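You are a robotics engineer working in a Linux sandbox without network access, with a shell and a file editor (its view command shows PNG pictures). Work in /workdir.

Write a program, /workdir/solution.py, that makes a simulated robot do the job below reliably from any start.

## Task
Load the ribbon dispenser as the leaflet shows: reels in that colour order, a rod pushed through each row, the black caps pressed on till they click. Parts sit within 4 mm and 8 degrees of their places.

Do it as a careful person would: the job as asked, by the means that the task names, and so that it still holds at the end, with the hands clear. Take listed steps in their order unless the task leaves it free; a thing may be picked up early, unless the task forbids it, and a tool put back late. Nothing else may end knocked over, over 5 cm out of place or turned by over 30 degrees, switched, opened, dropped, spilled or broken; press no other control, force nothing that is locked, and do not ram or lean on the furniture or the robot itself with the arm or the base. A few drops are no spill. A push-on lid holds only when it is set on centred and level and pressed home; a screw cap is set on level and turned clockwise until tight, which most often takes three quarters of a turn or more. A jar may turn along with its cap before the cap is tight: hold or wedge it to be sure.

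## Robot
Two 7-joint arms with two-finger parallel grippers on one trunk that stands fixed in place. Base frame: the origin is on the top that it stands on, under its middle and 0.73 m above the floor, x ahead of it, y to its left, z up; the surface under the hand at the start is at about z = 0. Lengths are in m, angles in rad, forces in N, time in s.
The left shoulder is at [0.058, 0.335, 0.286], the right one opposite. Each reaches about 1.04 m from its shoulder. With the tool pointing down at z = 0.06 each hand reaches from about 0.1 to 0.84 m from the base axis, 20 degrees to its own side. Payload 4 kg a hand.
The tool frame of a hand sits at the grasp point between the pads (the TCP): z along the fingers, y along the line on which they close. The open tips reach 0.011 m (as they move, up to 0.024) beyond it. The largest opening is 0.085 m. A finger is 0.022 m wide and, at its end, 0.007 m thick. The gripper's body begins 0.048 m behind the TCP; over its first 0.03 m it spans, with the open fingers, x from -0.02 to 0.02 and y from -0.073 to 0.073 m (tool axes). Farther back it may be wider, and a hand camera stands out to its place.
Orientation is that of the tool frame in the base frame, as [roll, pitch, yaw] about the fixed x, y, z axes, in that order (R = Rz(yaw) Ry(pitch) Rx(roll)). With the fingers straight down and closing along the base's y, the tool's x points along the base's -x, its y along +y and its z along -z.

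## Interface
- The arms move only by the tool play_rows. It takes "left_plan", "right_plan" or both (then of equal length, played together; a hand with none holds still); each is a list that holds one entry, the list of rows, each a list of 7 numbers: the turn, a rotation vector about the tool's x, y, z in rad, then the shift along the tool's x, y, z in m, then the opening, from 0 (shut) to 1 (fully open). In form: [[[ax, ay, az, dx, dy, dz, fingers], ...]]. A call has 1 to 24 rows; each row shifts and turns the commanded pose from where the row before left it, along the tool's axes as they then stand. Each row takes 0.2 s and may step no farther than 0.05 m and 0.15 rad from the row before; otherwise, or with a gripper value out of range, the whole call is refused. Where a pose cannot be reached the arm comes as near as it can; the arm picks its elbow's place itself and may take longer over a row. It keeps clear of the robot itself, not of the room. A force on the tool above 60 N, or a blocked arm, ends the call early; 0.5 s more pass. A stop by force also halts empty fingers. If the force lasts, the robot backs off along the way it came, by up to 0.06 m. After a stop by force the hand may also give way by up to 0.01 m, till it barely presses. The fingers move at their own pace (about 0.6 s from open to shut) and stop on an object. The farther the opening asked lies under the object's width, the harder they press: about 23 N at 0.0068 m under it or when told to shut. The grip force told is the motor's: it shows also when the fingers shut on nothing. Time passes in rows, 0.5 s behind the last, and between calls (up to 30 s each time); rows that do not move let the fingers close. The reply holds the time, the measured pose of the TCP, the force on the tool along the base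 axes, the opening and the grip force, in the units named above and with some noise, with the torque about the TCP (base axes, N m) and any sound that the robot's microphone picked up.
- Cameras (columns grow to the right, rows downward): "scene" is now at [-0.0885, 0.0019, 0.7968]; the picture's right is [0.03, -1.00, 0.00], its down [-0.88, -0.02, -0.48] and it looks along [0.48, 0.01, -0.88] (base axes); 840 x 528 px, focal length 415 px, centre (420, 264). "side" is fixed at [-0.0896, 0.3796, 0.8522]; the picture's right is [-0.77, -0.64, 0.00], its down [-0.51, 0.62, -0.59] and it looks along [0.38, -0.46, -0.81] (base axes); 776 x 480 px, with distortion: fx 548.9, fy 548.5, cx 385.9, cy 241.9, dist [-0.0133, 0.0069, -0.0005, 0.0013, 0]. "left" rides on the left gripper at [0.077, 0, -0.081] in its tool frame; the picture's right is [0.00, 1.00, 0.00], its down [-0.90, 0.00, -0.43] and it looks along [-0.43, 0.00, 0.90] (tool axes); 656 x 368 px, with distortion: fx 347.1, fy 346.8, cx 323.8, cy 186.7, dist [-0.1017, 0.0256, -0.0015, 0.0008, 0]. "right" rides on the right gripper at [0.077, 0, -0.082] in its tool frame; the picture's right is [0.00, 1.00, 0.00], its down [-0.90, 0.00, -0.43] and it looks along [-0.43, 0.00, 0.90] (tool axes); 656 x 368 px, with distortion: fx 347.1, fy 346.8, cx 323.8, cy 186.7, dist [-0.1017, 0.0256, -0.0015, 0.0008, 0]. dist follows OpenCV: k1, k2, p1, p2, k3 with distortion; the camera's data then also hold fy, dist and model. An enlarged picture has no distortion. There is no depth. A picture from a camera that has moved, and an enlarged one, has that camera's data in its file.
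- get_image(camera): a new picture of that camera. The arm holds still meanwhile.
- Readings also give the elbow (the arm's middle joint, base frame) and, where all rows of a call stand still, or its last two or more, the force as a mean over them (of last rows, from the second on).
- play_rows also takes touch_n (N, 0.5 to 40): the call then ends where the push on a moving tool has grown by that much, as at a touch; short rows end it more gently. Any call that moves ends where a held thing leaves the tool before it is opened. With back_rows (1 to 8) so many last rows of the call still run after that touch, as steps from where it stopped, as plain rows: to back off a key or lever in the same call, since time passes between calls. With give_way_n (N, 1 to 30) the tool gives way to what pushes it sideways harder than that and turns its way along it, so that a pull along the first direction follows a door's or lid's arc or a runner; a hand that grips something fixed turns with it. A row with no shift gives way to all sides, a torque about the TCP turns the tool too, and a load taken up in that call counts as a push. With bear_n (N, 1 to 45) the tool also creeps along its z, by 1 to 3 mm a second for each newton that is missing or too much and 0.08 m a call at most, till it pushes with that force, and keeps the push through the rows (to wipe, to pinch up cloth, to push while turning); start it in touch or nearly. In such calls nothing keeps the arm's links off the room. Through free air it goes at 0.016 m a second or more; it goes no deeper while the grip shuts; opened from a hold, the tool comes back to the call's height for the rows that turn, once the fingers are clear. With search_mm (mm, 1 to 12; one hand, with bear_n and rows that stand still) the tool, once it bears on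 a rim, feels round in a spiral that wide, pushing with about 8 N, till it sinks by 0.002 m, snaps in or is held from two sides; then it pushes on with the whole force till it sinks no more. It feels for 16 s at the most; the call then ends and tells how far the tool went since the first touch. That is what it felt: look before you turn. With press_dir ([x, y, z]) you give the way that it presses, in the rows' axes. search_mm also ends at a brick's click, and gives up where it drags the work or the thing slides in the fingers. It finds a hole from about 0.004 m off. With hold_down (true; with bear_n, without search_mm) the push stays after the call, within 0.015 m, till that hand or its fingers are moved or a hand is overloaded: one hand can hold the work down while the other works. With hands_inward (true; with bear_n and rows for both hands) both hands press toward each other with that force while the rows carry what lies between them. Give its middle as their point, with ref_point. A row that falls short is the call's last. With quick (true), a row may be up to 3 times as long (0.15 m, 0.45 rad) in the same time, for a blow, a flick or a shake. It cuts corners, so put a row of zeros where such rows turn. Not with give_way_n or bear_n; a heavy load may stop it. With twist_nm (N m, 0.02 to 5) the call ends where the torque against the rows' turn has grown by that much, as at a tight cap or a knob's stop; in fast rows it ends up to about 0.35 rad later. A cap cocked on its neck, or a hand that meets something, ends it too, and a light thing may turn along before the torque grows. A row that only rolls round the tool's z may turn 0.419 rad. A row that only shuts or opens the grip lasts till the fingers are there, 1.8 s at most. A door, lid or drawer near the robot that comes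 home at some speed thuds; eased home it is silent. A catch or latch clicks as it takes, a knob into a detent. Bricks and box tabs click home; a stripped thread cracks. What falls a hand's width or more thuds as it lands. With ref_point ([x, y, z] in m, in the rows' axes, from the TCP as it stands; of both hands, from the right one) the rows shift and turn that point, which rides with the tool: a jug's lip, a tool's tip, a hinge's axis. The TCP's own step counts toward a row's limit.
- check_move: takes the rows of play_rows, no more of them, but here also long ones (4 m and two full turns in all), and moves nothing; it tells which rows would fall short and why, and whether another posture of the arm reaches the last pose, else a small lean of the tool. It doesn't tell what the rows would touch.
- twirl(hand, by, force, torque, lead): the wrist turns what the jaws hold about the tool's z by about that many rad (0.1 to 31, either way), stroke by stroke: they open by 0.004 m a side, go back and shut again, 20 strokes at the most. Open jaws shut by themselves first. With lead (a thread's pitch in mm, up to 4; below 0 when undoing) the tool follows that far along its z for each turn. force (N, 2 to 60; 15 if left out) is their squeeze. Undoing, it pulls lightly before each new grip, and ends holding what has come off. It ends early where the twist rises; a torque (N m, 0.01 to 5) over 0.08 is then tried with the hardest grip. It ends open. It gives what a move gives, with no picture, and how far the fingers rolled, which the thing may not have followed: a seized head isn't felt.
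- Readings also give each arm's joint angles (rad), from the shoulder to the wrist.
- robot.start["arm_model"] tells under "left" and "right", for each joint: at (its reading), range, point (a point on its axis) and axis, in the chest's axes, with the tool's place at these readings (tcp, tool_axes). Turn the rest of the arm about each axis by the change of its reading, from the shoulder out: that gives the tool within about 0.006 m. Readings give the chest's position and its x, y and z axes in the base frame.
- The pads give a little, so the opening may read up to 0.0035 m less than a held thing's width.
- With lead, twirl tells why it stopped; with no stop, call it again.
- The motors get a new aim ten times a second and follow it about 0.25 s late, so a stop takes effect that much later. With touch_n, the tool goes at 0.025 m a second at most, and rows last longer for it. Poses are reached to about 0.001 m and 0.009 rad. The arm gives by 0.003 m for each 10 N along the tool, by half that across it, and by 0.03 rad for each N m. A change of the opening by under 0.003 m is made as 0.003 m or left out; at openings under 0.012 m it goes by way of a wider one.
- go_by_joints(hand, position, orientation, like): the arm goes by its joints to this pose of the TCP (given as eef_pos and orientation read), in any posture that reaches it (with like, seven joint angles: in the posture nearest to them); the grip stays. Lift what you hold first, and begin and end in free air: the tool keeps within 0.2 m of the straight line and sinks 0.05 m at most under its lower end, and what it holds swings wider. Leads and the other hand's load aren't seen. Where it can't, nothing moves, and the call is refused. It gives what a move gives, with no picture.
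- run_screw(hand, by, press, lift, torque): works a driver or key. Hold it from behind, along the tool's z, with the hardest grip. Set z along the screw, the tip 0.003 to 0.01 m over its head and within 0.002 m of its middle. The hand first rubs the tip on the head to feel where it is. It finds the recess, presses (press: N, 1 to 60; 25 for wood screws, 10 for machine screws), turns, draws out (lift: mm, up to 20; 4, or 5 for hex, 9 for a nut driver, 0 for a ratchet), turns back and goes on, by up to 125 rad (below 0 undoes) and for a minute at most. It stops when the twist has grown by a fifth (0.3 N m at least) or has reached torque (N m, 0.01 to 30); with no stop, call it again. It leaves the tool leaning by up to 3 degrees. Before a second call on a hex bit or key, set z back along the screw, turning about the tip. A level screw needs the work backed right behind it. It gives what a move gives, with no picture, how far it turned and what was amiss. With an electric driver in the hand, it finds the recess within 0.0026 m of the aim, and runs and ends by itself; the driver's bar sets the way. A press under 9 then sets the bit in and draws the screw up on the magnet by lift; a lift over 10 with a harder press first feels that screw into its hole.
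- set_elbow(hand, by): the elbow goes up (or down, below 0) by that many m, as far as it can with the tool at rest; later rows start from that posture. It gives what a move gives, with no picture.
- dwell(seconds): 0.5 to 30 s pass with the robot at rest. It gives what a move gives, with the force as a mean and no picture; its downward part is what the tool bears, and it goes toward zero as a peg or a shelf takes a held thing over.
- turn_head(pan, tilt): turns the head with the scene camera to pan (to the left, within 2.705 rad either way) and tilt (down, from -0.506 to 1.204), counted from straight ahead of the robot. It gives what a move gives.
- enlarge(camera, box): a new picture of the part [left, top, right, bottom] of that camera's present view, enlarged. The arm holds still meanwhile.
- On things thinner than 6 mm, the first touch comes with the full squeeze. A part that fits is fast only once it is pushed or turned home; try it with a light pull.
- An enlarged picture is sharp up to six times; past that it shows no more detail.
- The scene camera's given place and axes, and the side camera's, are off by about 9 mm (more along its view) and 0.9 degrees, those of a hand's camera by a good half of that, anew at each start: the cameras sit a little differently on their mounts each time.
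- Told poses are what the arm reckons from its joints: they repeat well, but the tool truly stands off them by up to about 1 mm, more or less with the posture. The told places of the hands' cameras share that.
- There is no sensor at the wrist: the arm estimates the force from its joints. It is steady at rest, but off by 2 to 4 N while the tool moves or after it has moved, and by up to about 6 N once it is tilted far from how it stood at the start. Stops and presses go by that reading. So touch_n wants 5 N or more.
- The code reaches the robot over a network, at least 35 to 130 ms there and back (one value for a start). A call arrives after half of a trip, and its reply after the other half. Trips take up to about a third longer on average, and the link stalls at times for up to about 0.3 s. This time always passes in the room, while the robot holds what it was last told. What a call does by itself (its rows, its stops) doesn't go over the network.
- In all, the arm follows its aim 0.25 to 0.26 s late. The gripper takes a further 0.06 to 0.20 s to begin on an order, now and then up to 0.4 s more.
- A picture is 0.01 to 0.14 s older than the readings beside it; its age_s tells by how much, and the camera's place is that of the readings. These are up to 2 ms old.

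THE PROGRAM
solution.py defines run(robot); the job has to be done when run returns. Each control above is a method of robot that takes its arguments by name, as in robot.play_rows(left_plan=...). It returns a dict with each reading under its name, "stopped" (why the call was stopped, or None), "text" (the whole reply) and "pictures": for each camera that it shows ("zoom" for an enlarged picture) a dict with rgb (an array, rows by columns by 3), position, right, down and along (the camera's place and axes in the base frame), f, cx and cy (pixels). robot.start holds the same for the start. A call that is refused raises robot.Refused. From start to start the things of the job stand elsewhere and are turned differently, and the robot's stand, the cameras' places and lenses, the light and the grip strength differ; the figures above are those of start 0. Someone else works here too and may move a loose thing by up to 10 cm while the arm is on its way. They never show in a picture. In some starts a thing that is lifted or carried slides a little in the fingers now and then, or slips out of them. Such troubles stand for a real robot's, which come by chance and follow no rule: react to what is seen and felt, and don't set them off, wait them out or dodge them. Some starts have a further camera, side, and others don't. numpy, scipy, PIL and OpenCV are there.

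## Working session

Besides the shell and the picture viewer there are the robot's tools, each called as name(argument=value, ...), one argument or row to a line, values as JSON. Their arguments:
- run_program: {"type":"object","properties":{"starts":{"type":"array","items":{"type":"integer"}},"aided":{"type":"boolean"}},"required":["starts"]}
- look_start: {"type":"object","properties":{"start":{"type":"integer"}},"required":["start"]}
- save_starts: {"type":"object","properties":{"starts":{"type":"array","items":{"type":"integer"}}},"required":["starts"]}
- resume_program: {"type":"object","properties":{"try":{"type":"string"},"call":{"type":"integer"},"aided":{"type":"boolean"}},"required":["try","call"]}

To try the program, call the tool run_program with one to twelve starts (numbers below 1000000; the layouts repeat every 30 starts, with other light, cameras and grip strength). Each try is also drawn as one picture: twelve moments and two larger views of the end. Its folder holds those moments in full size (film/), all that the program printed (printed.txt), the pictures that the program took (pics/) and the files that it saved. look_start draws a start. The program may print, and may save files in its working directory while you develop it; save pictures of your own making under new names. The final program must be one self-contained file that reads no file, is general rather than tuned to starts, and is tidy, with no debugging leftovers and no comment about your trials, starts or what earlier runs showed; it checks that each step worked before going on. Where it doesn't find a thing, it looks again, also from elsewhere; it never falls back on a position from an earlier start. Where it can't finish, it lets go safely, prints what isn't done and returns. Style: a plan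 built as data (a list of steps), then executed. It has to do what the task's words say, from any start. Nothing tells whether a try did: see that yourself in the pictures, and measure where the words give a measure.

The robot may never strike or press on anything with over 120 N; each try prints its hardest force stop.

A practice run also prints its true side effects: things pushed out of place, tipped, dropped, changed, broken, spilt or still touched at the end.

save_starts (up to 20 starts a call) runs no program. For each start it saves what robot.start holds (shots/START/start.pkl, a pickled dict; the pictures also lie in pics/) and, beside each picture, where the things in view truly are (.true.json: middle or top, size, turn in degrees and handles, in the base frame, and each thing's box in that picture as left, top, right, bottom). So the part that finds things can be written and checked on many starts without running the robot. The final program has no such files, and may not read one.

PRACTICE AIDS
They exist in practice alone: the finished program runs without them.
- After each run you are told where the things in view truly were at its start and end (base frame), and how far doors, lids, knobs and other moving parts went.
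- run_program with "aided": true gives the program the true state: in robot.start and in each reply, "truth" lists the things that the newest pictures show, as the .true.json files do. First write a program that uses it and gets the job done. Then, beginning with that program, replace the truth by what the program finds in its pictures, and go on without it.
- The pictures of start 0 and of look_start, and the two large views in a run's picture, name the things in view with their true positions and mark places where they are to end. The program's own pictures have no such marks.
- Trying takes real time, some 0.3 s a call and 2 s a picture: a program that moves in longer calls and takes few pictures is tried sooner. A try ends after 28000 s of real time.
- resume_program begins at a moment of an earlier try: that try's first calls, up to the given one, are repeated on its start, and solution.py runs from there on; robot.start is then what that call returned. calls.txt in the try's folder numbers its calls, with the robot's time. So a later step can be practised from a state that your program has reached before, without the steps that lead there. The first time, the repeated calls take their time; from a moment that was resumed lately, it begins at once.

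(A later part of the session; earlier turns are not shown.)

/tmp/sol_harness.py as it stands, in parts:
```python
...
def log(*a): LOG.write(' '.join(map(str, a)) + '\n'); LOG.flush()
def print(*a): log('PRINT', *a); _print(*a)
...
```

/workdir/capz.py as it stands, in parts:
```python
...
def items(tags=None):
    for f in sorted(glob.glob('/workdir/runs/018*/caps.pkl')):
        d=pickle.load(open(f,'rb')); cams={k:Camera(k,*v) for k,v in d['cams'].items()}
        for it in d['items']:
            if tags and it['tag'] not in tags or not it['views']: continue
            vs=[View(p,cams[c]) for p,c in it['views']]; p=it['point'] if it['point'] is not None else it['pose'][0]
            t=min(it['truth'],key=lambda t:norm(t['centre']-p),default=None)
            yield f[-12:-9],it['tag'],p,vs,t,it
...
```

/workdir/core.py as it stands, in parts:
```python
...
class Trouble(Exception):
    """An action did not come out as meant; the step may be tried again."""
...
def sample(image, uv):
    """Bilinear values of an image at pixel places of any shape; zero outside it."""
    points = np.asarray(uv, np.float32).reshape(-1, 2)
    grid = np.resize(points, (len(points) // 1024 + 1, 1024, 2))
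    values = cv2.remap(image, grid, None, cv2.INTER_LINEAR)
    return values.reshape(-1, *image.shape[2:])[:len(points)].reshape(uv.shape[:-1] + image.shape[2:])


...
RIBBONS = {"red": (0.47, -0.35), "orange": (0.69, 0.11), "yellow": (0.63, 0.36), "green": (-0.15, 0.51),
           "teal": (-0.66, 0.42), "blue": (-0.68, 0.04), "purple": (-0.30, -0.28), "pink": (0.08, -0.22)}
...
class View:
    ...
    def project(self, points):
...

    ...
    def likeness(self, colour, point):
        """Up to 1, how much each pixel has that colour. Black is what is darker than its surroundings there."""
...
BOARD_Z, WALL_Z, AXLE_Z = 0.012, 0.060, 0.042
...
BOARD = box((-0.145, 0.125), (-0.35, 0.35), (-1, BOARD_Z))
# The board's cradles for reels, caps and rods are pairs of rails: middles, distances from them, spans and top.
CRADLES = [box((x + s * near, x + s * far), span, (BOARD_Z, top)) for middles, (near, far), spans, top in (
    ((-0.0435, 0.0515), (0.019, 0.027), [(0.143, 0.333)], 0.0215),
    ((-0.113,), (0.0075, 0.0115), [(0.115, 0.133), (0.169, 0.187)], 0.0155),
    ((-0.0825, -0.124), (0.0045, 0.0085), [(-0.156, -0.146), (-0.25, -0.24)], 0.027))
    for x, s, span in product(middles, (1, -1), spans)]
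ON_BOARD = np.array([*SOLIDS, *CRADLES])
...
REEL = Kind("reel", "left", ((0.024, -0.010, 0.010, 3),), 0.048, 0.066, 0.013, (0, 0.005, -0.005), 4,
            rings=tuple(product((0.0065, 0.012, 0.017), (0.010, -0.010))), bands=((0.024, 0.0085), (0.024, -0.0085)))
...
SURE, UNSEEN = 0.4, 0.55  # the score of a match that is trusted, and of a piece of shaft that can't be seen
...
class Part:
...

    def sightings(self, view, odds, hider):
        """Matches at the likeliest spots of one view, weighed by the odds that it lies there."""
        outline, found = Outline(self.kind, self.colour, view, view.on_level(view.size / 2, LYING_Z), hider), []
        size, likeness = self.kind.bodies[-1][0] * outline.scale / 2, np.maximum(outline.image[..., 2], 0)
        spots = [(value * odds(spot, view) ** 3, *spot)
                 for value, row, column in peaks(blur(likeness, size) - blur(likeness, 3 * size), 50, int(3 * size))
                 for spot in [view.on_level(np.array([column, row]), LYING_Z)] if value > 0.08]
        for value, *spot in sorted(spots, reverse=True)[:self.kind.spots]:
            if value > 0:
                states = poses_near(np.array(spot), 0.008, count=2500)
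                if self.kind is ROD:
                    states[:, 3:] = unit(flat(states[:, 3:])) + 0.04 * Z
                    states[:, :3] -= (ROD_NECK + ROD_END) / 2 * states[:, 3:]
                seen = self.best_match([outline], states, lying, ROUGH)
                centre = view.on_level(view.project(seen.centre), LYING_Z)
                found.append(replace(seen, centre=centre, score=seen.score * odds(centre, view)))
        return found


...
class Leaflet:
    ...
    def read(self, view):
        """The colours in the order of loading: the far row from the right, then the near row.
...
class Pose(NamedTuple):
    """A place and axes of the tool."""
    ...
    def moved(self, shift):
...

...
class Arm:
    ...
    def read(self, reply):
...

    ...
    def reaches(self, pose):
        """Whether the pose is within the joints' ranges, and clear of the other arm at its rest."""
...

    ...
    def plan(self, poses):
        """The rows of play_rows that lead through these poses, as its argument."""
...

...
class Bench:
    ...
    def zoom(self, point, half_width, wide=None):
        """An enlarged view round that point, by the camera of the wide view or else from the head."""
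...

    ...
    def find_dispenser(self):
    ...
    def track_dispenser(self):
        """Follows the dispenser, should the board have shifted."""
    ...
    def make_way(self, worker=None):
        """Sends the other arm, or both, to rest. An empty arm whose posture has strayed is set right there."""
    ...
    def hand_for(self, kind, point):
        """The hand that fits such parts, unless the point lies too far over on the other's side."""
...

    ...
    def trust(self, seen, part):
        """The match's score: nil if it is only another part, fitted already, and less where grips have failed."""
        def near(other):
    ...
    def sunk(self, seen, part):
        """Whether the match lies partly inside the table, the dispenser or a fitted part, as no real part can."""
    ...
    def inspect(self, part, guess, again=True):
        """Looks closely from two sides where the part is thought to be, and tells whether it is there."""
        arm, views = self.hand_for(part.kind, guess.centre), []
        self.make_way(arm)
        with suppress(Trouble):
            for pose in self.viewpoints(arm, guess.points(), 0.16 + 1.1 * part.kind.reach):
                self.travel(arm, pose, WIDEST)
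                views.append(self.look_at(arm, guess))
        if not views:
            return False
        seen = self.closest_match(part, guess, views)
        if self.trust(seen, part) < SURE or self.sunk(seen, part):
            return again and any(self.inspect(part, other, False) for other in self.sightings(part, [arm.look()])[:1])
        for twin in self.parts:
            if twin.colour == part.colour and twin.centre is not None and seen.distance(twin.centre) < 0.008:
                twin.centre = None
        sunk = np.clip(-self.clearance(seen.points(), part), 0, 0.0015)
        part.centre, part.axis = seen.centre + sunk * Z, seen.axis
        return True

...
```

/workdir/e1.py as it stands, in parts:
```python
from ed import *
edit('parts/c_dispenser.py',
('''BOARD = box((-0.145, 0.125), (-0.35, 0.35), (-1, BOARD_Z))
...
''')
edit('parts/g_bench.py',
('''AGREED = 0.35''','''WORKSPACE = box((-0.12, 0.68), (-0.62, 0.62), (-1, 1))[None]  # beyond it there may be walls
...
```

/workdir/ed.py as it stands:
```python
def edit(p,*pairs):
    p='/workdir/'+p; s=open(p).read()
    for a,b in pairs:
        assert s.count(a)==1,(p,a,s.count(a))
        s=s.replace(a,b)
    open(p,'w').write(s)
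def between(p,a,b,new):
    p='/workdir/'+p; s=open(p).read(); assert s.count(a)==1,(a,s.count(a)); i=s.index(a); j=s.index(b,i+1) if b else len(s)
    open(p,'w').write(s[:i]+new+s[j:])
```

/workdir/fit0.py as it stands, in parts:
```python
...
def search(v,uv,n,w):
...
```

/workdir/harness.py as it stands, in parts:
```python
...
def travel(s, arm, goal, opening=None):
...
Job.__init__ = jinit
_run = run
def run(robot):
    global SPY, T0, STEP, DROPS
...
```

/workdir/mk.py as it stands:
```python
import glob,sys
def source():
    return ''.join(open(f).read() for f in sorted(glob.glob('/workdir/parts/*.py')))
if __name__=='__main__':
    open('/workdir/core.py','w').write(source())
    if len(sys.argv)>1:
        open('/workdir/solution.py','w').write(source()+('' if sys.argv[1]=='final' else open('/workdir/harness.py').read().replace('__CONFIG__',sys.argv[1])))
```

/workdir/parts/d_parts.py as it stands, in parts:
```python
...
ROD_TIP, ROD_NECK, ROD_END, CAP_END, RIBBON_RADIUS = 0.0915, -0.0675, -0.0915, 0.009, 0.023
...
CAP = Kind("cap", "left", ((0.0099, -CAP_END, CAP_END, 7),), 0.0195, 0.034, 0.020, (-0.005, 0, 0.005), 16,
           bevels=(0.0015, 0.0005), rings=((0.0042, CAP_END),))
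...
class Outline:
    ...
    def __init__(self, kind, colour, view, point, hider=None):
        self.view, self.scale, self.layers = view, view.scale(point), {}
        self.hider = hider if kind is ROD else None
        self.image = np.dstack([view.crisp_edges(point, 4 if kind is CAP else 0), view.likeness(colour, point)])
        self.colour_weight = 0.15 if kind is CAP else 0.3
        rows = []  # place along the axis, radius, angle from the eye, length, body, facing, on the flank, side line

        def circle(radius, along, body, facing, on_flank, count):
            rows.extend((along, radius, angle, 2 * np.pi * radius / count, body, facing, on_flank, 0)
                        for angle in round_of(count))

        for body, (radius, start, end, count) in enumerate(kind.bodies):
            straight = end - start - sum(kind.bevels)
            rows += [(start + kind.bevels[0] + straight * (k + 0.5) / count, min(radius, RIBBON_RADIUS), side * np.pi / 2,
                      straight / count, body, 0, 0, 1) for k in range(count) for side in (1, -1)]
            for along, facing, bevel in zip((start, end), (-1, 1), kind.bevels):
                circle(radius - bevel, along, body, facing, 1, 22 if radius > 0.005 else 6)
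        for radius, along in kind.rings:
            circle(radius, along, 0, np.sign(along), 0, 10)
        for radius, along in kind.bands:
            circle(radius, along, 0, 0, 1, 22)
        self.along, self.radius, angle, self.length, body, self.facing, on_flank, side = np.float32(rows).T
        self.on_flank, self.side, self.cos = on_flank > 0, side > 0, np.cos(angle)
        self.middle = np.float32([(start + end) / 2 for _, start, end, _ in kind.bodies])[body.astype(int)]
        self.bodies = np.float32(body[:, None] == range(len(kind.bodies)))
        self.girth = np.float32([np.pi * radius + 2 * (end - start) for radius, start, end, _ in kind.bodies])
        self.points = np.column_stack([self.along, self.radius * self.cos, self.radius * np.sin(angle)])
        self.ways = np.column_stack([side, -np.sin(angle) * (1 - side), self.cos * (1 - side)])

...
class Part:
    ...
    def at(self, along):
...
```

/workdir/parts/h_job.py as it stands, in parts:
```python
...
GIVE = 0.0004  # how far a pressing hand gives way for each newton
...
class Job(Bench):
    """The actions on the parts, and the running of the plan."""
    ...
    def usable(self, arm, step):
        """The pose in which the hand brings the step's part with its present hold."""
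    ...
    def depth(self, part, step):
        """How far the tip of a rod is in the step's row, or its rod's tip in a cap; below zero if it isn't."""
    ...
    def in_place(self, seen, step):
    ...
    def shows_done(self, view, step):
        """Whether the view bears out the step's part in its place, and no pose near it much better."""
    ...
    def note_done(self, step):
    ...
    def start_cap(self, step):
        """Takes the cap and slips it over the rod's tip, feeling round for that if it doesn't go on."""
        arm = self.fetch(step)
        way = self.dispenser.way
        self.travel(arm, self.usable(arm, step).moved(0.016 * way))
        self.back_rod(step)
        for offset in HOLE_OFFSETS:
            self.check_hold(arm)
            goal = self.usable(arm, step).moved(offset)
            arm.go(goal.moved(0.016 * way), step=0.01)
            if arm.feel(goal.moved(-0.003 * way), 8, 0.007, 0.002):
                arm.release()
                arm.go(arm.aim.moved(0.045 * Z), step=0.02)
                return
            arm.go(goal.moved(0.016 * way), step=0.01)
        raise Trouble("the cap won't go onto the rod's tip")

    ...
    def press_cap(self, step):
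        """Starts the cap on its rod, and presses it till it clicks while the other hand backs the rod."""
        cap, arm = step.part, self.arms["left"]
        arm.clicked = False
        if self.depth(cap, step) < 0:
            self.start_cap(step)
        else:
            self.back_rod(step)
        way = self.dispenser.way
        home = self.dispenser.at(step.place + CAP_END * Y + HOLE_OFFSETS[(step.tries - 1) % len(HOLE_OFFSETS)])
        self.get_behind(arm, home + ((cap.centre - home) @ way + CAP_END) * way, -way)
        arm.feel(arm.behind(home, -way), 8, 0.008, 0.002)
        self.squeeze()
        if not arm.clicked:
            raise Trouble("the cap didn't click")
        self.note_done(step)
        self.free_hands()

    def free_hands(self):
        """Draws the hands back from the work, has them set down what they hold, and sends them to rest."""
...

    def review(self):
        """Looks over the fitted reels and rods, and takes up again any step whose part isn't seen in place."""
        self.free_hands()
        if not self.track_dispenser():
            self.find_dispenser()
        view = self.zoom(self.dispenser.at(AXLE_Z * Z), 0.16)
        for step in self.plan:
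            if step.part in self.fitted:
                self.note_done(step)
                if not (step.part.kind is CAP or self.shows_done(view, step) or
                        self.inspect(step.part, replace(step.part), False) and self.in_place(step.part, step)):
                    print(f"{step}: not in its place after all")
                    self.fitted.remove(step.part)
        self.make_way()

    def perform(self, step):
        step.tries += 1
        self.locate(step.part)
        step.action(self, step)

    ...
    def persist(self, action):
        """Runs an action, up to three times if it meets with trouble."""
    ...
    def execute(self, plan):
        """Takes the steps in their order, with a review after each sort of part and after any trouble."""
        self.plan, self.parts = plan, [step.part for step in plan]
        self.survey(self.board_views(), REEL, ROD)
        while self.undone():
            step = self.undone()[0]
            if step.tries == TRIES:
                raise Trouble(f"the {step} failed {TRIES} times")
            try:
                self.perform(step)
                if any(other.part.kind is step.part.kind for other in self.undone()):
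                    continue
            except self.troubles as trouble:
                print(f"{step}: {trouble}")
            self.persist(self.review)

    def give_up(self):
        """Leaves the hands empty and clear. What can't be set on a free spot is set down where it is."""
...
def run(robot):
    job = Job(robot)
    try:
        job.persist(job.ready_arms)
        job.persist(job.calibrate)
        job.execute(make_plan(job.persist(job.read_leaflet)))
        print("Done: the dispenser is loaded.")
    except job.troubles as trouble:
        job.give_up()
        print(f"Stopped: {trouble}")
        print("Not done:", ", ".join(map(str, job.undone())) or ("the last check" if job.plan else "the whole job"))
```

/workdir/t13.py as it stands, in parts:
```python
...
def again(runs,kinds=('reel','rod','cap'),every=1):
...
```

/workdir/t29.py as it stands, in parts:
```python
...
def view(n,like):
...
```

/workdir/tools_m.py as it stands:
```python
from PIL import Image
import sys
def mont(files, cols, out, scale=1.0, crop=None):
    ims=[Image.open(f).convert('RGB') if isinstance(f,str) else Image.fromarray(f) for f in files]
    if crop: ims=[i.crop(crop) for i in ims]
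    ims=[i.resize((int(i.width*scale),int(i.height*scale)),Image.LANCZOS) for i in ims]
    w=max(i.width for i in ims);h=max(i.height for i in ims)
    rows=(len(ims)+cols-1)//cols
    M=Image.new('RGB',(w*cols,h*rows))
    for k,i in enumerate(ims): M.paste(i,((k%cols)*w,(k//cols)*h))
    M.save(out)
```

View /workdir/v/a.png

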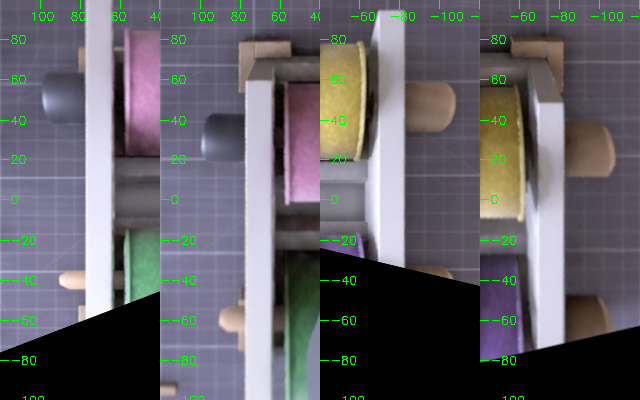

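```bash
cd /workdir && cat > e3.py <<'E'
from ed import *
edit('parts/c_dispenser.py',
('''# The board's cradles for reels, caps and rods are pairs of rails: middles, distances from them, spans and top.
''','''# The board holds reels, caps, rods and the dispenser between pairs of wooden rails.
# Each line has the pairs' middles in x, the rails' distances from those, their spans in y and their top.
'''),
('''(-0.25, -0.24)], 0.027))
''','''(-0.25, -0.24)], 0.027),
    ((0,), (0.053, 0.079), [(0.055, 0.082), (-0.082, -0.055)], 0.022))
'''))
edit('parts/d_parts.py',
('''    def sightings(self, view, odds, hider):''','''    def has_its_colour(self, views):
        """Whether, in these views, no other ribbon's colour suits a reel better than its own."""
        points = self.centre + 0.8 * (self.points() - self.centre)

        def share(colour):
            return sum(sample(view.likeness(colour, self.centre), view.project(points)).sum() for view in views)

        return self.kind is not REEL or max(RIBBONS, key=share) == self.colour

    def sightings(self, view, odds, hider):'''))
edit('parts/g_bench.py',
('if self.trust(seen, part) < SURE or self.sunk(seen, part):','if self.trust(seen, part) < SURE or self.sunk(seen, part) or not seen.has_its_colour(views):'))
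E
python3 e3.py && python3 mk.py && awk 'length>120{print FILENAME": "FNR": "$0}' parts/*.py; cat > lint.py <<'E'
import ast,re,sys
s=open('/workdir/core.py').read(); t=ast.parse(s)
defs=set()
for n in ast.walk(t):
    if isinstance(n,(ast.FunctionDef,ast.ClassDef)): defs.add(n.name)
    if isinstance(n,(ast.Import,ast.ImportFrom)): defs|={(a.asname or a.name) for a in n.names}
for n in t.body:
    if isinstance(n,ast.Assign): defs|={x.id for tg in n.targets for x in ast.walk(tg) if isinstance(x,ast.Name)}
for n in ast.walk(t):
    if isinstance(n,ast.Attribute) and isinstance(n.ctx,ast.Store): defs.add(n.attr)
print('unused:',[d for d in defs if len(re.findall(r'\b'+d+r'\b',s))<2])
for f in ast.walk(t):
    if isinstance(f,ast.FunctionDef):
        st={n.id for n in ast.walk(f) if isinstance(n,ast.Name) and isinstance(n.ctx,ast.Store)}|{a.arg for a in f.args.args}
        ld={n.id for n in ast.walk(f) if isinstance(n,ast.Name) and isinstance(n.ctx,ast.Load)}
        u=st-ld-{'_','self'}
        if u: print(f.name,u)
E
python3 lint.py
```

```text
parts/d_parts.py: 52:             rows += [(start + kind.bevels[0] + straight * (k + 0.5) / count, min(radius, RIBBON_RADIUS), side * np.pi / 2,
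parts/d_parts.py: 150:         local = [(along, radius * np.cos(angle), radius * np.sin(angle)) for radius, start, end, count in self.kind.bodies
parts/h_job.py: 155:             if room > 0.015 and own.reaches(Pose(lain.centre, own.rest.R)) and self.hand_for(lain.kind, lain.centre) is own:
parts/h_job.py: 299:             goals = {arm: arm.aim.moved(GIVE * np.clip(force + arm.force @ way, 0, 7) * way) for arm, way in ways.items()}
unused: ['run']
```

```bash
cd /workdir && for f in runs/029* runs/030* runs/032*; do awk '/^STEP/{s=1} s&&/   fit /{printf "%s ", $4}' $f/log.txt | tr ' ' '\n' | sort | head -2 | tr '\n' ' '; echo -n "| "; done; echo; grep -B3 -A3 'feel.*False' runs/030_start6027/log.txt | cut -c1-160
```

```text
0.57 0.59 | | 0.46 0.48 | | 0.58 0.64 | 0.63 0.64 | 0.60 0.62 | 0.58 0.62 | 0.60 0.62 | 0.53 0.60 | 0.59 0.60 | 0.53 0.54 | 0.61 0.62 | 0.39 0.50 | 
   feel left 59 calls 1 True [0.5 0.2 0.3] F [0.  0.6 1.8] w 66.2
   fit [62] scene 0.82 [285.1 -71.9  -4. ] ([0.286, -0.07, 0.036], -90.0)
   check_hold [64] orange reel score 0.61 at [325.  -85.9  94.1] axis [-0.01, -1.0, 0.03] err [-0.   0.1 -2.9] true yaw 0.0 tilt 90
   feel left 66 calls 3 False [ 0.5  0.3 13.3] F [0.3 1.7 2.5] w 47.5
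   check_hold [70] orange reel score 0.63 at [323.8 -88.2  76.5] axis [-0.01, -1.0, 0.0] err [-0.2  0.8 -3.5] true yaw -21.0 tilt 88
   feel left 72 calls 1 True [-0.1  0.4 -0.3] F [ 0.5 -0.2 -0.7] w 47.5
   shows_done 75 left orange reel True 0.51 0.52
```

```bash
cd /workdir && grep '   fit' runs/030_start6027/log.txt | cut -c1-110 | head -9; for f in runs/030* runs/032*; do python3 - $f <<'E'
import sys,re,numpy as np
L=[l for l in open(sys.argv[1]+'/log.txt')]; i=[k for k,l in enumerate(L) if l.startswith('STEP')][0]
def err(l):
    a=np.array(re.search(r'\d\.\d\d \[(.*?)\]',l).group(1).split(),float); t=re.search(r'\(\[(.*?)\], (.*?)\)',l)
    if not t: return None
    return a-np.r_[np.array(t.group(1).split(','),float)[:2]*1000,0]
c=[l for l in L[:i] if '   fit' in l][-1]; T=[e for l in L[i:] if '   fit' in l for e in [err(l)] if e is not None]
print(sys.argv[1][9:],np.round(err(c),1),'track',np.round(np.min(T,0),1),np.round(np.max(T,0),1))
E
done
```

```text
   fit [7] scene 0.79 [280.6 -71.6  -0.1] 
   fit [10, 12, 14, 16, 18] right 0.73 [284.9 -69.7  -2.5] ([0.285, -0.07, 0.036], -90.0)
   fit [22, 24, 26, 28, 30] left 0.81 [284.6 -71.3  -3.5] ([0.285, -0.07, 0.036], -90.0)
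   fit [8] scene 0.87 [284.6 -71.4  -3.8] 
   fit [45] scene 0.83 [284.6 -71.4  -3.5] ([0.285, -0.07, 0.036], -90.0)
   fit [62] scene 0.82 [285.1 -71.9  -4. ] ([0.286, -0.07, 0.036], -90.0)
   fit [85] scene 0.84 [285.  -72.   -3.6] ([0.285, -0.07, 0.036], -90.0)
   fit [102] scene 0.79 [285.  -72.   -3.8] ([0.285, -0.07, 0.036], -90.0)
   fit [119] scene 0.79 [285.  -72.   -3.6] ([0.285, -0.07, 0.036], -90.0)
start7030 [-1.9 -0.5 -1.9] track [-1.9 -1.1 -2.6] [-1.8 -0.6 -1.1]
start7030 [-1.3 -0.5 -1.9] track [-1.9 -1.1 -3.7] [-1.3 -0.2 -0.4]Traceback (most recent call last):
  File "<stdin>", line 8, in <module>
    return _wrapfunc(a, 'round', decimals=decimals, out=out)
    return _wrapit(obj, method, *args, **kwds)
    result = getattr(arr, method)(*args, **kwds)
TypeError: unsupported operand type(s) for *: 'NoneType' and 'float'
Traceback (most recent call last):
  File "<stdin>", line 8, in <module>
TypeError: unsupported operand type(s) for *: 'NoneType' and 'float'
Traceback (most recent call last):
  File "<stdin>", line 8, in <module>
TypeError: unsupported operand type(s) for *: 'NoneType' and 'float'
Traceback (most recent call last):
  File "<stdin>", line 8, in <module>
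TypeError: unsupported operand type(s) for *: 'NoneType' and 'float'
Traceback (most recent call last):
  File "<stdin>", line 8, in <module>
TypeError: unsupported operand type(s) for *: 'NoneType' and 'float'
Traceback (most recent call last):
  File "<stdin>", line 8, in <module>
TypeError: unsupported operand type(s) for *: 'NoneType' and 'float'
Traceback (most recent call last):
  File "<stdin>", line 8, in <module>
TypeError: unsupported operand type(s) for *: 'NoneType' and 'float'
Traceback (most recent call last):
  File "<stdin>", line 8, in <module>
TypeError: unsupported operand type(s) for *: 'NoneType' and 'float'
```

```bash
cd /workdir && cat > e4.py <<'E'
from ed import *
edit('parts/d_parts.py',
('''            straight = end - start - sum(kind.bevels)
            rows += [(start + kind.bevels[0] + straight * (k + 0.5) / count, min(radius, RIBBON_RADIUS), side * np.pi / 2,
                      straight / count, body, 0, 0, 1) for k in range(count) for side in (1, -1)]
''','''            piece = (end - start - sum(kind.bevels)) / count
            rows += [(start + kind.bevels[0] + piece * (k + 0.5), min(radius, RIBBON_RADIUS), side * np.pi / 2,
                      piece, body, 0, 0, 1) for k in range(count) for side in (1, -1)]
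'''),
('''        local = [(along, radius * np.cos(angle), radius * np.sin(angle)) for radius, start, end, count in self.kind.bodies
''','''        local = [(along, radius * np.cos(angle), radius * np.sin(angle))
                 for radius, start, end, count in self.kind.bodies
'''))
edit('parts/h_job.py',
('''            if room > 0.015 and own.reaches(Pose(lain.centre, own.rest.R)) and self.hand_for(lain.kind, lain.centre) is own:
''','''            handy = self.hand_for(lain.kind, lain.centre) is own and own.reaches(Pose(lain.centre, own.rest.R))
            if room > 0.015 and handy:
'''),
('''            goals = {arm: arm.aim.moved(GIVE * np.clip(force + arm.force @ way, 0, 7) * way) for arm, way in ways.items()}
''','''            goals = {arm: arm.aim.moved(GIVE * np.clip(force + arm.force @ way, 0, 7) * way)
                     for arm, way in ways.items()}
'''),
('''        way = self.dispenser.way
        self.travel(arm, self.usable(arm, step).moved(0.016 * way))
''','''        way, arm.clicked = self.dispenser.way, False
        self.travel(arm, self.usable(arm, step).moved(0.016 * way))
'''),
('''        arm.clicked = False
        if self.depth(cap, step) < 0:''','''        if self.depth(cap, step) < 0:'''),
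('''            raise Trouble("the cap didn't click")
''','''            raise Trouble("the cap didn't click")
        arm.clicked = False
'''))
between('parts/h_job.py','    def review(self):','    def perform(','''    def locked(self, step):
        """Whether a rod or a cap that was fitted after it holds the step's part in its row."""
        return any(later.part in self.fitted for later in self.plan[self.plan.index(step):]
                   if later.row == step.row and later.part.kind is not step.part.kind)

    def review(self):
        """Looks over the fitted reels and rods, and tells which aren't seen in place. Loose ones are taken up again."""
        self.free_hands()
        if not self.track_dispenser():
            self.find_dispenser()
        view, amiss = self.zoom(self.dispenser.at(AXLE_Z * Z), 0.16), []
        for step in self.plan:
            if step.part in self.fitted:
                self.note_done(step)
                if not (step.part.kind is CAP or self.shows_done(view, step) or
                        self.inspect(step.part, replace(step.part), False) and self.in_place(step.part, step)):
                    print(f"{step}: no longer seen in its place")
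                    amiss.append(step)
                    if not self.locked(step):
                        self.fitted.remove(step.part)
        self.make_way()
        return amiss

''')
edit('parts/h_job.py',
('''        """Takes the steps in their order, with a review after each sort of part and after any trouble."""
        self.plan, self.parts = plan, [step.part for step in plan]
''','''        """Takes the steps in their order, with a review after each sort of part and after any trouble."""
        self.plan, self.parts, amiss = plan, [step.part for step in plan], []
'''),
('''            self.persist(self.review)
''','''            amiss = self.persist(self.review)
        if amiss:
            raise Trouble("the last review didn't find in its place: " + ", ".join(map(str, amiss)))
'''),
('''    except job.troubles as trouble:
        job.give_up()''','''    except Exception as trouble:
        job.give_up()'''))
edit('harness.py',("_run = run\n","_give = Job.give_up\ndef give_up(s):\n    log(traceback.format_exc()[-700:]); _give(s)\nJob.give_up = give_up\n_run = run\n"))
E
python3 e4.py && python3 mk.py "{'random':(2,1,2),'spin':0.15}" && awk 'length>120{print FILENAME": "FNR": "$0}' parts/*.py; python3 lint.py
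```

```text
unused: ['run']
```

run_program(
  starts=[2,33,96,201,250,319],
  aided=true,
)

```text
start 2: the program ran to its end; ended at 930 s after 529 calls; force stops 0; side effects: none; picture: runs/035_start2/film.png
truly, at the start (base frame, m): green ribbon reel middle [0.242, 0.296, 0.036], turned 0.0 degrees; teal ribbon reel middle [0.337, 0.14, 0.036], turned 0.0 degrees; blue ribbon reel middle [0.242, 0.192, 0.036], turned 0.0 degrees; purple ribbon reel middle [0.337, 0.244, 0.036], turned 0.0 degrees; wooden rod middle [0.203, -0.238, 0.027], turned -157.0 degrees; pink ribbon reel middle [0.242, 0.244, 0.036], turned 0.0 degrees; red ribbon reel middle [0.337, 0.296, 0.036], turned 0.0 degrees; orange ribbon reel middle [0.242, 0.14, 0.036], turned 0.0 degrees; yellow ribbon reel middle [0.337, 0.192, 0.036], turned 0.0 degrees; wooden rod middle [0.161, -0.238, 0.027], turned -157.0 degrees; black end cap middle [0.172, 0.104, 0.022], turned 0.0 degrees; black end cap middle [0.172, 0.159, 0.022], turned 0.0 degrees; ribbon leaflet middle [0.558, 0.0, 0.133], turned -89.0 degrees; ribbon dispenser middle [0.285, -0.02, 0.036], turned -90.0 degrees; ribbon work board middle [0.275, -0.02, 0.013], turned -90.0 degrees
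truly, at the end (base frame, m): green ribbon reel middle [0.245, 0.029, 0.042], turned -180.0 degrees; teal ribbon reel middle [0.245, -0.003, 0.042], turned 0.0 degrees; blue ribbon reel middle [0.244, -0.035, 0.042], turned -180.0 degrees; purple ribbon reel middle [0.245, -0.067, 0.042], turned 0.0 degrees; wooden rod middle [0.324, -0.025, 0.041], turned -180.0 degrees; pink ribbon reel middle [0.324, 0.029, 0.042], turned -180.0 degrees; red ribbon reel middle [0.324, -0.003, 0.042], turned 0.0 degrees; orange ribbon reel middle [0.325, -0.035, 0.042], turned 0.0 degrees; yellow ribbon reel middle [0.325, -0.066, 0.042], turned 0.0 degrees; wooden rod middle [0.245, -0.025, 0.041], turned 0.0 degrees; black end cap middle [0.244, 0.064, 0.041], turned 0.0 degrees; black end cap middle [0.324, 0.064, 0.041], turned 0.0 degrees
orange reel of the far row: the orange reel slipped out of the fingers
orange reel of the far row: the orange reel needs a better grip
green reel of the near row: the green reel slipped out of the fingers
green reel of the near row: the green reel needs a better grip
wood rod of the near row: the wood rod slipped out of the fingers
wood rod of the near row: the fingers did not shut on the wood rod as they should
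black cap of the far row: the black cap slipped out of the fingers
black cap of the far row: the black cap needs a better grip
black cap of the near row: the fingers did not shut on the black cap as they should
black cap of the near row: the black cap slipped out of the fingers
Done: the dispenser is loaded.

start 33: the program ran to its end; ended at 962 s after 538 calls; force stops 0; side effects: none; picture: runs/035_start33/film.png
truly, at the start (base frame, m): green ribbon reel middle [0.292, 0.396, 0.036], turned 0.0 degrees; teal ribbon reel middle [0.387, 0.24, 0.036], turned 0.0 degrees; blue ribbon reel middle [0.292, 0.292, 0.036], turned 0.0 degrees; purple ribbon reel middle [0.387, 0.344, 0.036], turned 0.0 degrees; wooden rod middle [0.253, -0.138, 0.027], turned -157.0 degrees; pink ribbon reel middle [0.292, 0.344, 0.036], turned 0.0 degrees; red ribbon reel middle [0.387, 0.396, 0.036], turned 0.0 degrees; orange ribbon reel middle [0.292, 0.24, 0.036], turned 0.0 degrees; yellow ribbon reel middle [0.387, 0.292, 0.036], turned 0.0 degrees; wooden rod middle [0.211, -0.138, 0.027], turned -157.0 degrees; black end cap middle [0.222, 0.204, 0.022], turned 0.0 degrees; black end cap middle [0.222, 0.259, 0.022], turned 0.0 degrees; ribbon dispenser middle [0.335, 0.08, 0.036], turned -90.0 degrees; ribbon leaflet middle [0.596, 0.028, 0.133], turned -93.0 degrees; ribbon work board middle [0.325, 0.08, 0.013], turned -90.0 degrees
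truly, at the end (base frame, m): green ribbon reel middle [0.294, 0.128, 0.042], turned 0.0 degrees; teal ribbon reel middle [0.294, 0.097, 0.042], turned 0.0 degrees; blue ribbon reel middle [0.294, 0.064, 0.042], turned 0.0 degrees; purple ribbon reel middle [0.294, 0.033, 0.042], turned 0.0 degrees; wooden rod middle [0.374, 0.075, 0.041], turned -180.0 degrees; pink ribbon reel middle [0.374, 0.128, 0.042], turned -180.0 degrees; red ribbon reel middle [0.375, 0.097, 0.042], turned 0.0 degrees; orange ribbon reel middle [0.375, 0.065, 0.042], turned 0.0 degrees; yellow ribbon reel middle [0.374, 0.033, 0.042], turned 0.0 degrees; wooden rod middle [0.294, 0.075, 0.041], turned -180.0 degrees; black end cap middle [0.294, 0.164, 0.041], turned 0.0 degrees; black end cap middle [0.374, 0.164, 0.041], turned -180.0 degrees
yellow reel of the far row: the yellow reel slipped out of the fingers
yellow reel of the far row: the yellow reel needs a better grip
yellow reel of the far row: the yellow reel needs a better grip
green reel of the near row: the green reel slipped out of the fingers
green reel of the near row: the green reel needs a better grip
wood rod of the far row: the wood rod slipped out of the fingers
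black cap of the far row: the black cap slipped out of the fingers
black cap of the far row: the black cap needs a better grip
black cap of the near row: the black cap slipped out of the fingers
black cap of the near row: the black cap needs a better grip
Done: the dispenser is loaded.

start 96: the program ran to its end; ended at 137 s after 79 calls; force stops 0; side effects: none; picture: runs/035_start96/film.png
truly, at the start (base frame, m): green ribbon reel middle [0.242, 0.196, 0.036], turned 0.0 degrees; teal ribbon reel middle [0.337, 0.04, 0.036], turned 0.0 degrees; blue ribbon reel middle [0.242, 0.092, 0.036], turned 0.0 degrees; purple ribbon reel middle [0.337, 0.144, 0.036], turned 0.0 degrees; wooden rod middle [0.203, -0.338, 0.027], turned -157.0 degrees; pink ribbon reel middle [0.242, 0.144, 0.036], turned 0.0 degrees; red ribbon reel middle [0.337, 0.196, 0.036], turned 0.0 degrees; orange ribbon reel middle [0.242, 0.04, 0.036], turned 0.0 degrees; yellow ribbon reel middle [0.337, 0.092, 0.036], turned 0.0 degrees; wooden rod middle [0.161, -0.338, 0.027], turned -157.0 degrees; black end cap middle [0.172, 0.004, 0.022], turned 0.0 degrees; black end cap middle [0.172, 0.059, 0.022], turned 0.0 degrees; ribbon leaflet middle [0.547, -0.096, 0.133], turned -85.0 degrees; ribbon dispenser middle [0.285, -0.12, 0.036], turned -90.0 degrees; ribbon work board middle [0.275, -0.12, 0.013], turned -90.0 degrees
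truly, at the end (base frame, m): green ribbon reel middle [0.242, 0.196, 0.036], turned 0.0 degrees; teal ribbon reel middle [0.337, 0.04, 0.036], turned 0.0 degrees; blue ribbon reel middle [0.242, 0.092, 0.036], turned 0.0 degrees; purple ribbon reel middle [0.337, 0.144, 0.036], turned 0.0 degrees; wooden rod middle [0.203, -0.338, 0.027], turned -170.0 degrees; pink ribbon reel middle [0.242, 0.144, 0.036], turned 0.0 degrees; red ribbon reel middle [0.337, 0.196, 0.036], turned 0.0 degrees; orange ribbon reel middle [0.242, 0.04, 0.036], turned 0.0 degrees; yellow ribbon reel middle [0.336, 0.0, 0.022], turned -76.0 degrees; wooden rod middle [0.161, -0.338, 0.027], turned -170.0 degrees; black end cap middle [0.172, 0.004, 0.022], turned 0.0 degrees; black end cap middle [0.172, 0.059, 0.022], turned 0.0 degrees; ribbon dispenser middle [0.285, -0.12, 0.036], turned -90.0 degrees; ribbon work board middle [0.275, -0.12, 0.013], turned -90.0 degrees; ribbon leaflet middle [0.547, -0.096, 0.133], turned -85.0 degrees
yellow reel of the far row: the yellow reel slipped out of the fingers
yellow reel of the far row: the yellow reel needs a better grip
Once more: there is no free spot for the yellow reel
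Once more: there is no free spot for the yellow reel
Stopped: there is no free spot for the yellow reel
Not done: yellow reel of the far row, orange reel of the far row, red reel of the far row, pink reel of the far row, purple reel of the near row, blue reel of the near row, teal reel of the near row, green reel of the near row, wood rod of the far row, wood rod of the near row, black cap of the far row, black cap of the near row

start 201: the program ran to its end; ended at 757 s after 425 calls; force stops 0; side effects: none; picture: runs/035_start201/film.png
truly, at the start (base frame, m): green ribbon reel middle [0.292, 0.346, 0.036], turned 0.0 degrees; teal ribbon reel middle [0.387, 0.19, 0.036], turned 0.0 degrees; blue ribbon reel middle [0.292, 0.242, 0.036], turned 0.0 degrees; purple ribbon reel middle [0.387, 0.294, 0.036], turned 0.0 degrees; wooden rod middle [0.253, -0.188, 0.027], turned -157.0 degrees; pink ribbon reel middle [0.292, 0.294, 0.036], turned 0.0 degrees; red ribbon reel middle [0.387, 0.346, 0.036], turned 0.0 degrees; orange ribbon reel middle [0.292, 0.19, 0.036], turned 0.0 degrees; yellow ribbon reel middle [0.387, 0.242, 0.036], turned 0.0 degrees; wooden rod middle [0.211, -0.188, 0.027], turned -157.0 degrees; black end cap middle [0.222, 0.154, 0.022], turned 0.0 degrees; black end cap middle [0.222, 0.209, 0.022], turned 0.0 degrees; ribbon dispenser middle [0.335, 0.03, 0.036], turned -90.0 degrees; ribbon leaflet middle [0.582, -0.038, 0.133], turned -91.0 degrees; ribbon work board middle [0.325, 0.03, 0.013], turned -90.0 degrees
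truly, at the end (base frame, m): green ribbon reel middle [0.294, 0.077, 0.042], turned -180.0 degrees; teal ribbon reel middle [0.294, 0.046, 0.042], turned 0.0 degrees; blue ribbon reel middle [0.295, 0.014, 0.042], turned 0.0 degrees; purple ribbon reel middle [0.296, -0.018, 0.042], turned 0.0 degrees; wooden rod middle [0.375, 0.023, 0.041], turned -180.0 degrees; pink ribbon reel middle [0.373, 0.077, 0.042], turned -180.0 degrees; red ribbon reel middle [0.375, 0.046, 0.042], turned 1.0 degrees; orange ribbon reel middle [0.376, 0.014, 0.042], turned 0.0 degrees; yellow ribbon reel middle [0.376, -0.018, 0.042], turned 0.0 degrees; wooden rod middle [0.295, 0.024, 0.041], turned -180.0 degrees; black end cap middle [0.374, 0.112, 0.041], turned -180.0 degrees; black end cap middle [0.294, 0.113, 0.041], turned 0.0 degrees
red reel of the far row: the red reel slipped out of the fingers
blue reel of the near row: the blue reel slipped out of the fingers
blue reel of the near row: the blue reel needs a better grip
wood rod of the near row: the wood rod slipped out of the fingers
black cap of the far row: the black cap slipped out of the fingers
black cap of the near row: the black cap slipped out of the fingers
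Done: the dispenser is loaded.

start 250: the program ran to its end; ended at 142 s after 79 calls; force stops 0; side effects: none; picture: runs/035_start250/film.png
truly, at the start (base frame, m): green ribbon reel middle [0.292, 0.196, 0.036], turned 0.0 degrees; teal ribbon reel middle [0.387, 0.04, 0.036], turned 0.0 degrees; blue ribbon reel middle [0.292, 0.092, 0.036], turned 0.0 degrees; purple ribbon reel middle [0.387, 0.144, 0.036], turned 0.0 degrees; wooden rod middle [0.253, -0.337, 0.027], turned -157.0 degrees; pink ribbon reel middle [0.292, 0.144, 0.036], turned 0.0 degrees; red ribbon reel middle [0.387, 0.196, 0.036], turned 0.0 degrees; orange ribbon reel middle [0.292, 0.04, 0.036], turned 0.0 degrees; yellow ribbon reel middle [0.387, 0.092, 0.036], turned 0.0 degrees; wooden rod middle [0.211, -0.338, 0.027], turned -157.0 degrees; black end cap middle [0.222, 0.004, 0.022], turned 0.0 degrees; black end cap middle [0.222, 0.059, 0.022], turned 0.0 degrees; ribbon leaflet middle [0.598, -0.057, 0.133], turned -85.0 degrees; ribbon dispenser middle [0.335, -0.12, 0.036], turned -90.0 degrees; ribbon work board middle [0.325, -0.12, 0.013], turned -90.0 degrees
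truly, at the end (base frame, m): green ribbon reel middle [0.292, 0.196, 0.036], turned 0.0 degrees; teal ribbon reel middle [0.387, 0.04, 0.036], turned 0.0 degrees; blue ribbon reel middle [0.292, 0.092, 0.036], turned 0.0 degrees; purple ribbon reel middle [0.387, 0.144, 0.036], turned 0.0 degrees; wooden rod middle [0.253, -0.338, 0.027], turned -170.0 degrees; pink ribbon reel middle [0.292, 0.144, 0.036], turned 0.0 degrees; red ribbon reel middle [0.387, 0.196, 0.036], turned 0.0 degrees; orange ribbon reel middle [0.289, 0.04, 0.036], turned 177.0 degrees; yellow ribbon reel middle [0.345, -0.009, 0.036], turned -180.0 degrees; wooden rod middle [0.211, -0.338, 0.027], turned -170.0 degrees; black end cap middle [0.222, 0.004, 0.022], turned 0.0 degrees; black end cap middle [0.222, 0.059, 0.022], turned 0.0 degrees; ribbon dispenser middle [0.335, -0.12, 0.036], turned -90.0 degrees; ribbon work board middle [0.325, -0.12, 0.013], turned -90.0 degrees; ribbon leaflet middle [0.598, -0.057, 0.133], turned -85.0 degrees
yellow reel of the far row: the yellow reel slipped out of the fingers
yellow reel of the far row: the yellow reel needs a better grip
Once more: the left arm was stopped: stopped in row 3 (left hand): the arm was blocked; the commanded pose is now the measured one
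Once more: the left arm was stopped: stopped in row 2 (left hand): the arm was blocked (upper arm on something outside); the commanded pose is now the measured one
Stopped: the left arm was stopped: stopped in row 3 (left hand): the arm was blocked; the commanded pose is now the measured one
Not done: yellow reel of the far row, orange reel of the far row, red reel of the far row, pink reel of the far row, purple reel of the near row, blue reel of the near row, teal reel of the near row, green reel of the near row, wood rod of the far row, wood rod of the near row, black cap of the far row, black cap of the near row

start 319: the program ran to its end; ended at 870 s after 469 calls; force stops 0; side effects: none; picture: runs/035_start319/film.png
truly, at the start (base frame, m): green ribbon reel middle [0.242, 0.246, 0.036], turned 0.0 degrees; teal ribbon reel middle [0.337, 0.09, 0.036], turned 0.0 degrees; blue ribbon reel middle [0.242, 0.142, 0.036], turned 0.0 degrees; purple ribbon reel middle [0.337, 0.194, 0.036], turned 0.0 degrees; wooden rod middle [0.203, -0.288, 0.027], turned -157.0 degrees; pink ribbon reel middle [0.242, 0.194, 0.036], turned 0.0 degrees; red ribbon reel middle [0.337, 0.246, 0.036], turned 0.0 degrees; orange ribbon reel middle [0.242, 0.09, 0.036], turned 0.0 degrees; yellow ribbon reel middle [0.337, 0.142, 0.036], turned 0.0 degrees; wooden rod middle [0.161, -0.288, 0.027], turned -157.0 degrees; black end cap middle [0.172, 0.054, 0.022], turned 0.0 degrees; black end cap middle [0.172, 0.109, 0.022], turned 0.0 degrees; ribbon leaflet middle [0.542, -0.147, 0.133], turned -90.0 degrees; ribbon dispenser middle [0.285, -0.07, 0.036], turned -90.0 degrees; ribbon work board middle [0.275, -0.07, 0.013], turned -90.0 degrees
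truly, at the end (base frame, m): green ribbon reel middle [0.245, -0.021, 0.042], turned -180.0 degrees; teal ribbon reel middle [0.245, -0.053, 0.042], turned -180.0 degrees; blue ribbon reel middle [0.245, -0.085, 0.042], turned 180.0 degrees; purple ribbon reel middle [0.246, -0.117, 0.042], turned 0.0 degrees; wooden rod middle [0.325, -0.075, 0.041], turned -180.0 degrees; pink ribbon reel middle [0.326, -0.022, 0.042], turned 180.0 degrees; red ribbon reel middle [0.326, -0.053, 0.042], turned 0.0 degrees; orange ribbon reel middle [0.326, -0.085, 0.042], turned 0.0 degrees; yellow ribbon reel middle [0.326, -0.117, 0.042], turned 0.0 degrees; wooden rod middle [0.245, -0.075, 0.041], turned -180.0 degrees; black end cap middle [0.245, 0.014, 0.041], turned 0.0 degrees; black end cap middle [0.325, 0.014, 0.041], turned -180.0 degrees; ribbon leaflet middle [0.542, -0.147, 0.133], turned -90.0 degrees
pink reel of the far row: the pink reel slipped out of the fingers
pink reel of the far row: the fingers did not shut on the pink reel as they should
blue reel of the near row: the blue reel slipped out of the fingers
teal reel of the near row: the teal reel slipped out of the fingers
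teal reel of the near row: the teal reel needs a better grip
wood rod of the far row: the wood rod slipped out of the fingers
black cap of the far row: the black cap slipped out of the fingers
black cap of the far row: the black cap slipped out of the fingers
black cap of the near row: the black cap slipped out of the fingers
Done: the dispenser is loaded.
```

```bash
cd /workdir && for s in 96 250; do awk '/STEP yellow reel of the far row try 2/,0' runs/035_start$s/log.txt | grep -v 'shows_done\|   fit\|^ *File\|\^\^\|~~' | cut -c1-210 | head -16; done; python3 rep.py 035 | grep -v '^035' | cut -c1-150 | sort | uniq | head -20
```

```text
STEP yellow reel of the far row try 2 call 54 t 95.1 real 75 cpu 17
   inspect [56, 58] yellow reel score 0.32 at [337.7  -3.8  47.2] axis [0.09, -0.2, 0.98] err [ 2.7 -3.8 25.2] true yaw -76.0 tilt 0
   inspect [56, 58] yellow reel score 0.59 at [335.4   0.2  20.9] axis [0.02, -0.06, 1.0] err [ 0.4  0.2 -1.1] true yaw -76.0 tilt 0
   feel left 61 calls 1 True [ 0.3 -0.   0. ] F [-1.4 -0.2  1.8] w 66.4
PRINT yellow reel of the far row: the yellow reel needs a better grip
   check_hold [66] yellow reel score 0.65 at [336.6  -0.5  82.8] axis [0.03, -0.03, 1.0] err [ 0.6 -0.5 -0.2] true yaw -76.0 tilt 0
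PRINT Once more: there is no free spot for the yellow reel
   check_hold [68] yellow reel score 0.66 at [335.7  -1.1 112.8] axis [0.04, 0.02, 1.0] err [ 0.7 -1.1  0.8] true yaw -76.0 tilt 0
PRINT Once more: there is no free spot for the yellow reel
   check_hold [70] yellow reel score 0.64 at [336.2  -1.  143.3] axis [0.03, -0.03, 1.0] err [ 0.2 -1.   0.3] true yaw -76.0 tilt 0
Traceback (most recent call last):
STEP yellow reel of the far row try 2 call 55 t 99.9 real 75 cpu 18
   inspect [57, 59] yellow reel score 0.61 at [ 369.8 -106.9   42.9] axis [-0.02, -0.04, 1.0] err [-0.2  2.1 -1.1] true yaw -65.0 tilt 0
   feel left 62 calls 1 True [ 0.5  0.2 -0.1] F [-1.1  1.7  1.3] w 66.3
PRINT yellow reel of the far row: the yellow reel needs a better grip
   check_hold [67] yellow reel score 0.61 at [ 369.8 -108.   103.9] axis [-0.01, 0.02, 1.0] err [-0.2 -0.  -0.1] true yaw -65.0 tilt 0
   feel left 70 calls 3 False [-0.1 -1.  16.9] F [-0.5  2.5  4.3] w 47.3
   call 74 heard None stopped stopped in row 3 (left hand): the arm was blocked; the commanded pose is now the measured one
PRINT Once more: the left arm was stopped: stopped in row 3 (left hand): the arm was blocked; the commanded pose is now the measured one
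   call 75 heard None stopped stopped in row 2 (left hand): the arm was blocked (upper arm on something outside); the commanded pose is now the measured one
PRINT Once more: the left arm was stopped: stopped in row 2 (left hand): the arm was blocked (upper arm on something outside); the commanded pose is now the measured one
   call 76 heard None stopped stopped in row 3 (left hand): the arm was blocked; the commanded pose is now the measured one
rsist(job.read_leaflet)))
    amiss = self.persist(self.review)
    return action()
    self.free_hands()
    arm.go(arm.aim.back(0.05), step=0.02)
     <run_path>.Trouble: the left arm was stopped: stopped in row 3 (left hand): the arm was blocked; the commanded pose is now the measured one
     PRINT Once more: the left arm was stopped: stopped in row 2 (left hand): the arm was blocked (upper arm on something outside); the commanded pose
     PRINT Once more: the left arm was stopped: stopped in row 3 (left hand): the arm was blocked; the commanded pose is now the measured one
     PRINT Stopped: the left arm was stopped: stopped in row 3 (left hand): the arm was blocked; the commanded pose is now the measured one
     STRAIGHTEN call 155 left [1.3, -0.22, 1.29, 1.73, 0.22, 1.48, 1.54]
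     STRAIGHTEN call 178 left [1.07, -0.12, 1.19, 1.72, 0.11, 1.46, 1.68]
     STRAIGHTEN call 214 left [1.82, -0.78, 1.04, 1.73, 0.68, 1.81, 0.82]
     STRAIGHTEN call 261 left [1.72, -0.68, 1.11, 1.73, 0.6, 1.72, 0.95]
     STRAIGHTEN call 322 right [-1.46, 0.46, -1.78, 1.67, 0.44, 1.58, 1.23]
     STRAIGHTEN call 343 right [-1.55, 0.3, -1.65, 1.67, 0.3, 1.5, 1.44]
     STRAIGHTEN call 425 left [0.9, -0.06, 1.08, 1.72, 0.06, 1.46, 1.74]
     call 151 heard None stopped stopped in row 5 (left hand): the held thing left the tool; the commanded pose is now the measured one
     call 359 heard None stopped stopped in row 21 (left hand): the held thing left the tool; the commanded pose is now the measured one
     call 49 heard None stopped stopped in row 6 (left hand): the held thing left the tool; the commanded pose is now the measured one
     call 74 heard None stopped stopped in row 3 (left hand): the arm was blocked; the commanded pose is now the measured one
     call 75 heard None stopped stopped in row 2 (left hand): the arm was blocked (upper arm on something outside); the commanded pose is now the meas
     call 76 heard None stopped stopped in row 3 (left hand): the arm was blocked; the commanded pose is now the measured one
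     call 77 heard None stopped stopped in row 2 (left hand): the arm was blocked; the commanded pose is now the measured one
     raise Trouble(f"the {self.side} arm was stopped: {reply['stopped']}")
```

```bash
cd /workdir && python3 -c "
from tools_m import *
import glob
F=sorted(glob.glob('runs/035_start250/film/*.png'))
mont(F[-4:],2,'v/a.png',0.7)"
```

```text
(no output)
```

View /workdir/v/a.png

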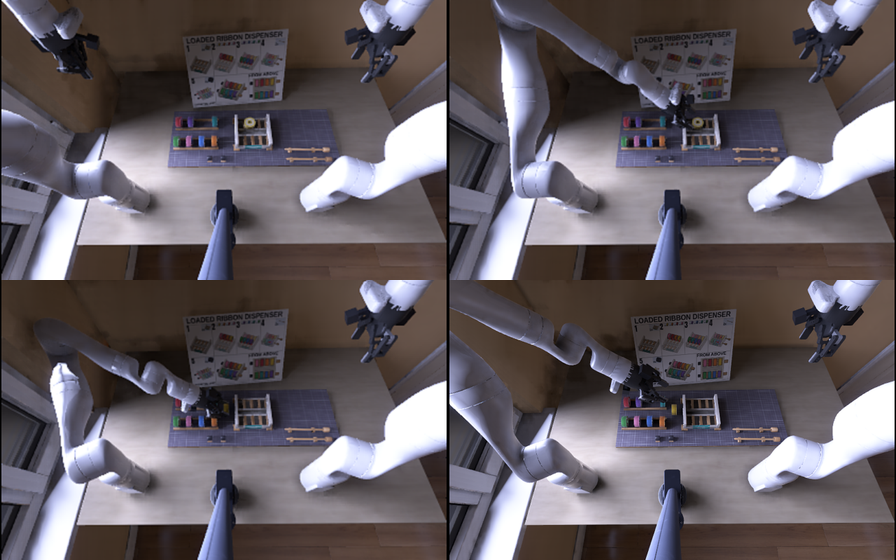

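```bash
cd /workdir && python3 mkres.py 035_start250 'job.survey([job.zoom(job.dispenser.at([0, y, LYING_Z]), 0.26) for y in (0.2, -0.2)],REEL,ROD)
p=plan[0].part; p.centre=np.array([.3698,-.108,.1039]); p.axis=Z; L.part=p; L.note_hold(p); L.held_width=L.width; L.opening=0
def show(r,t=""): log(t,"tcp",L.pose.p*1000,"elbow",np.array(r["left_elbow"])*1000,np.round(L.joints,2).tolist(),"ideal",np.round(L.posture(L.pose),2).tolist())
show(robot.start)
def go(*way,step=0.04,**k):
    path=L.path(way,step)
    for i in range(0,len(path),6):
        r=robot.play_rows(**L.plan(path[i:i+6])); L.arrived(r,path[i:i+6][-1],True); show(r,i)
    r=robot.set_elbow(hand="left",by=0.3); L.read(r); show(r,"set"); log(r["text"][:200]); raise KeyError
L.go=go; job.lay_down(L)'
```

```text
(no output)
```

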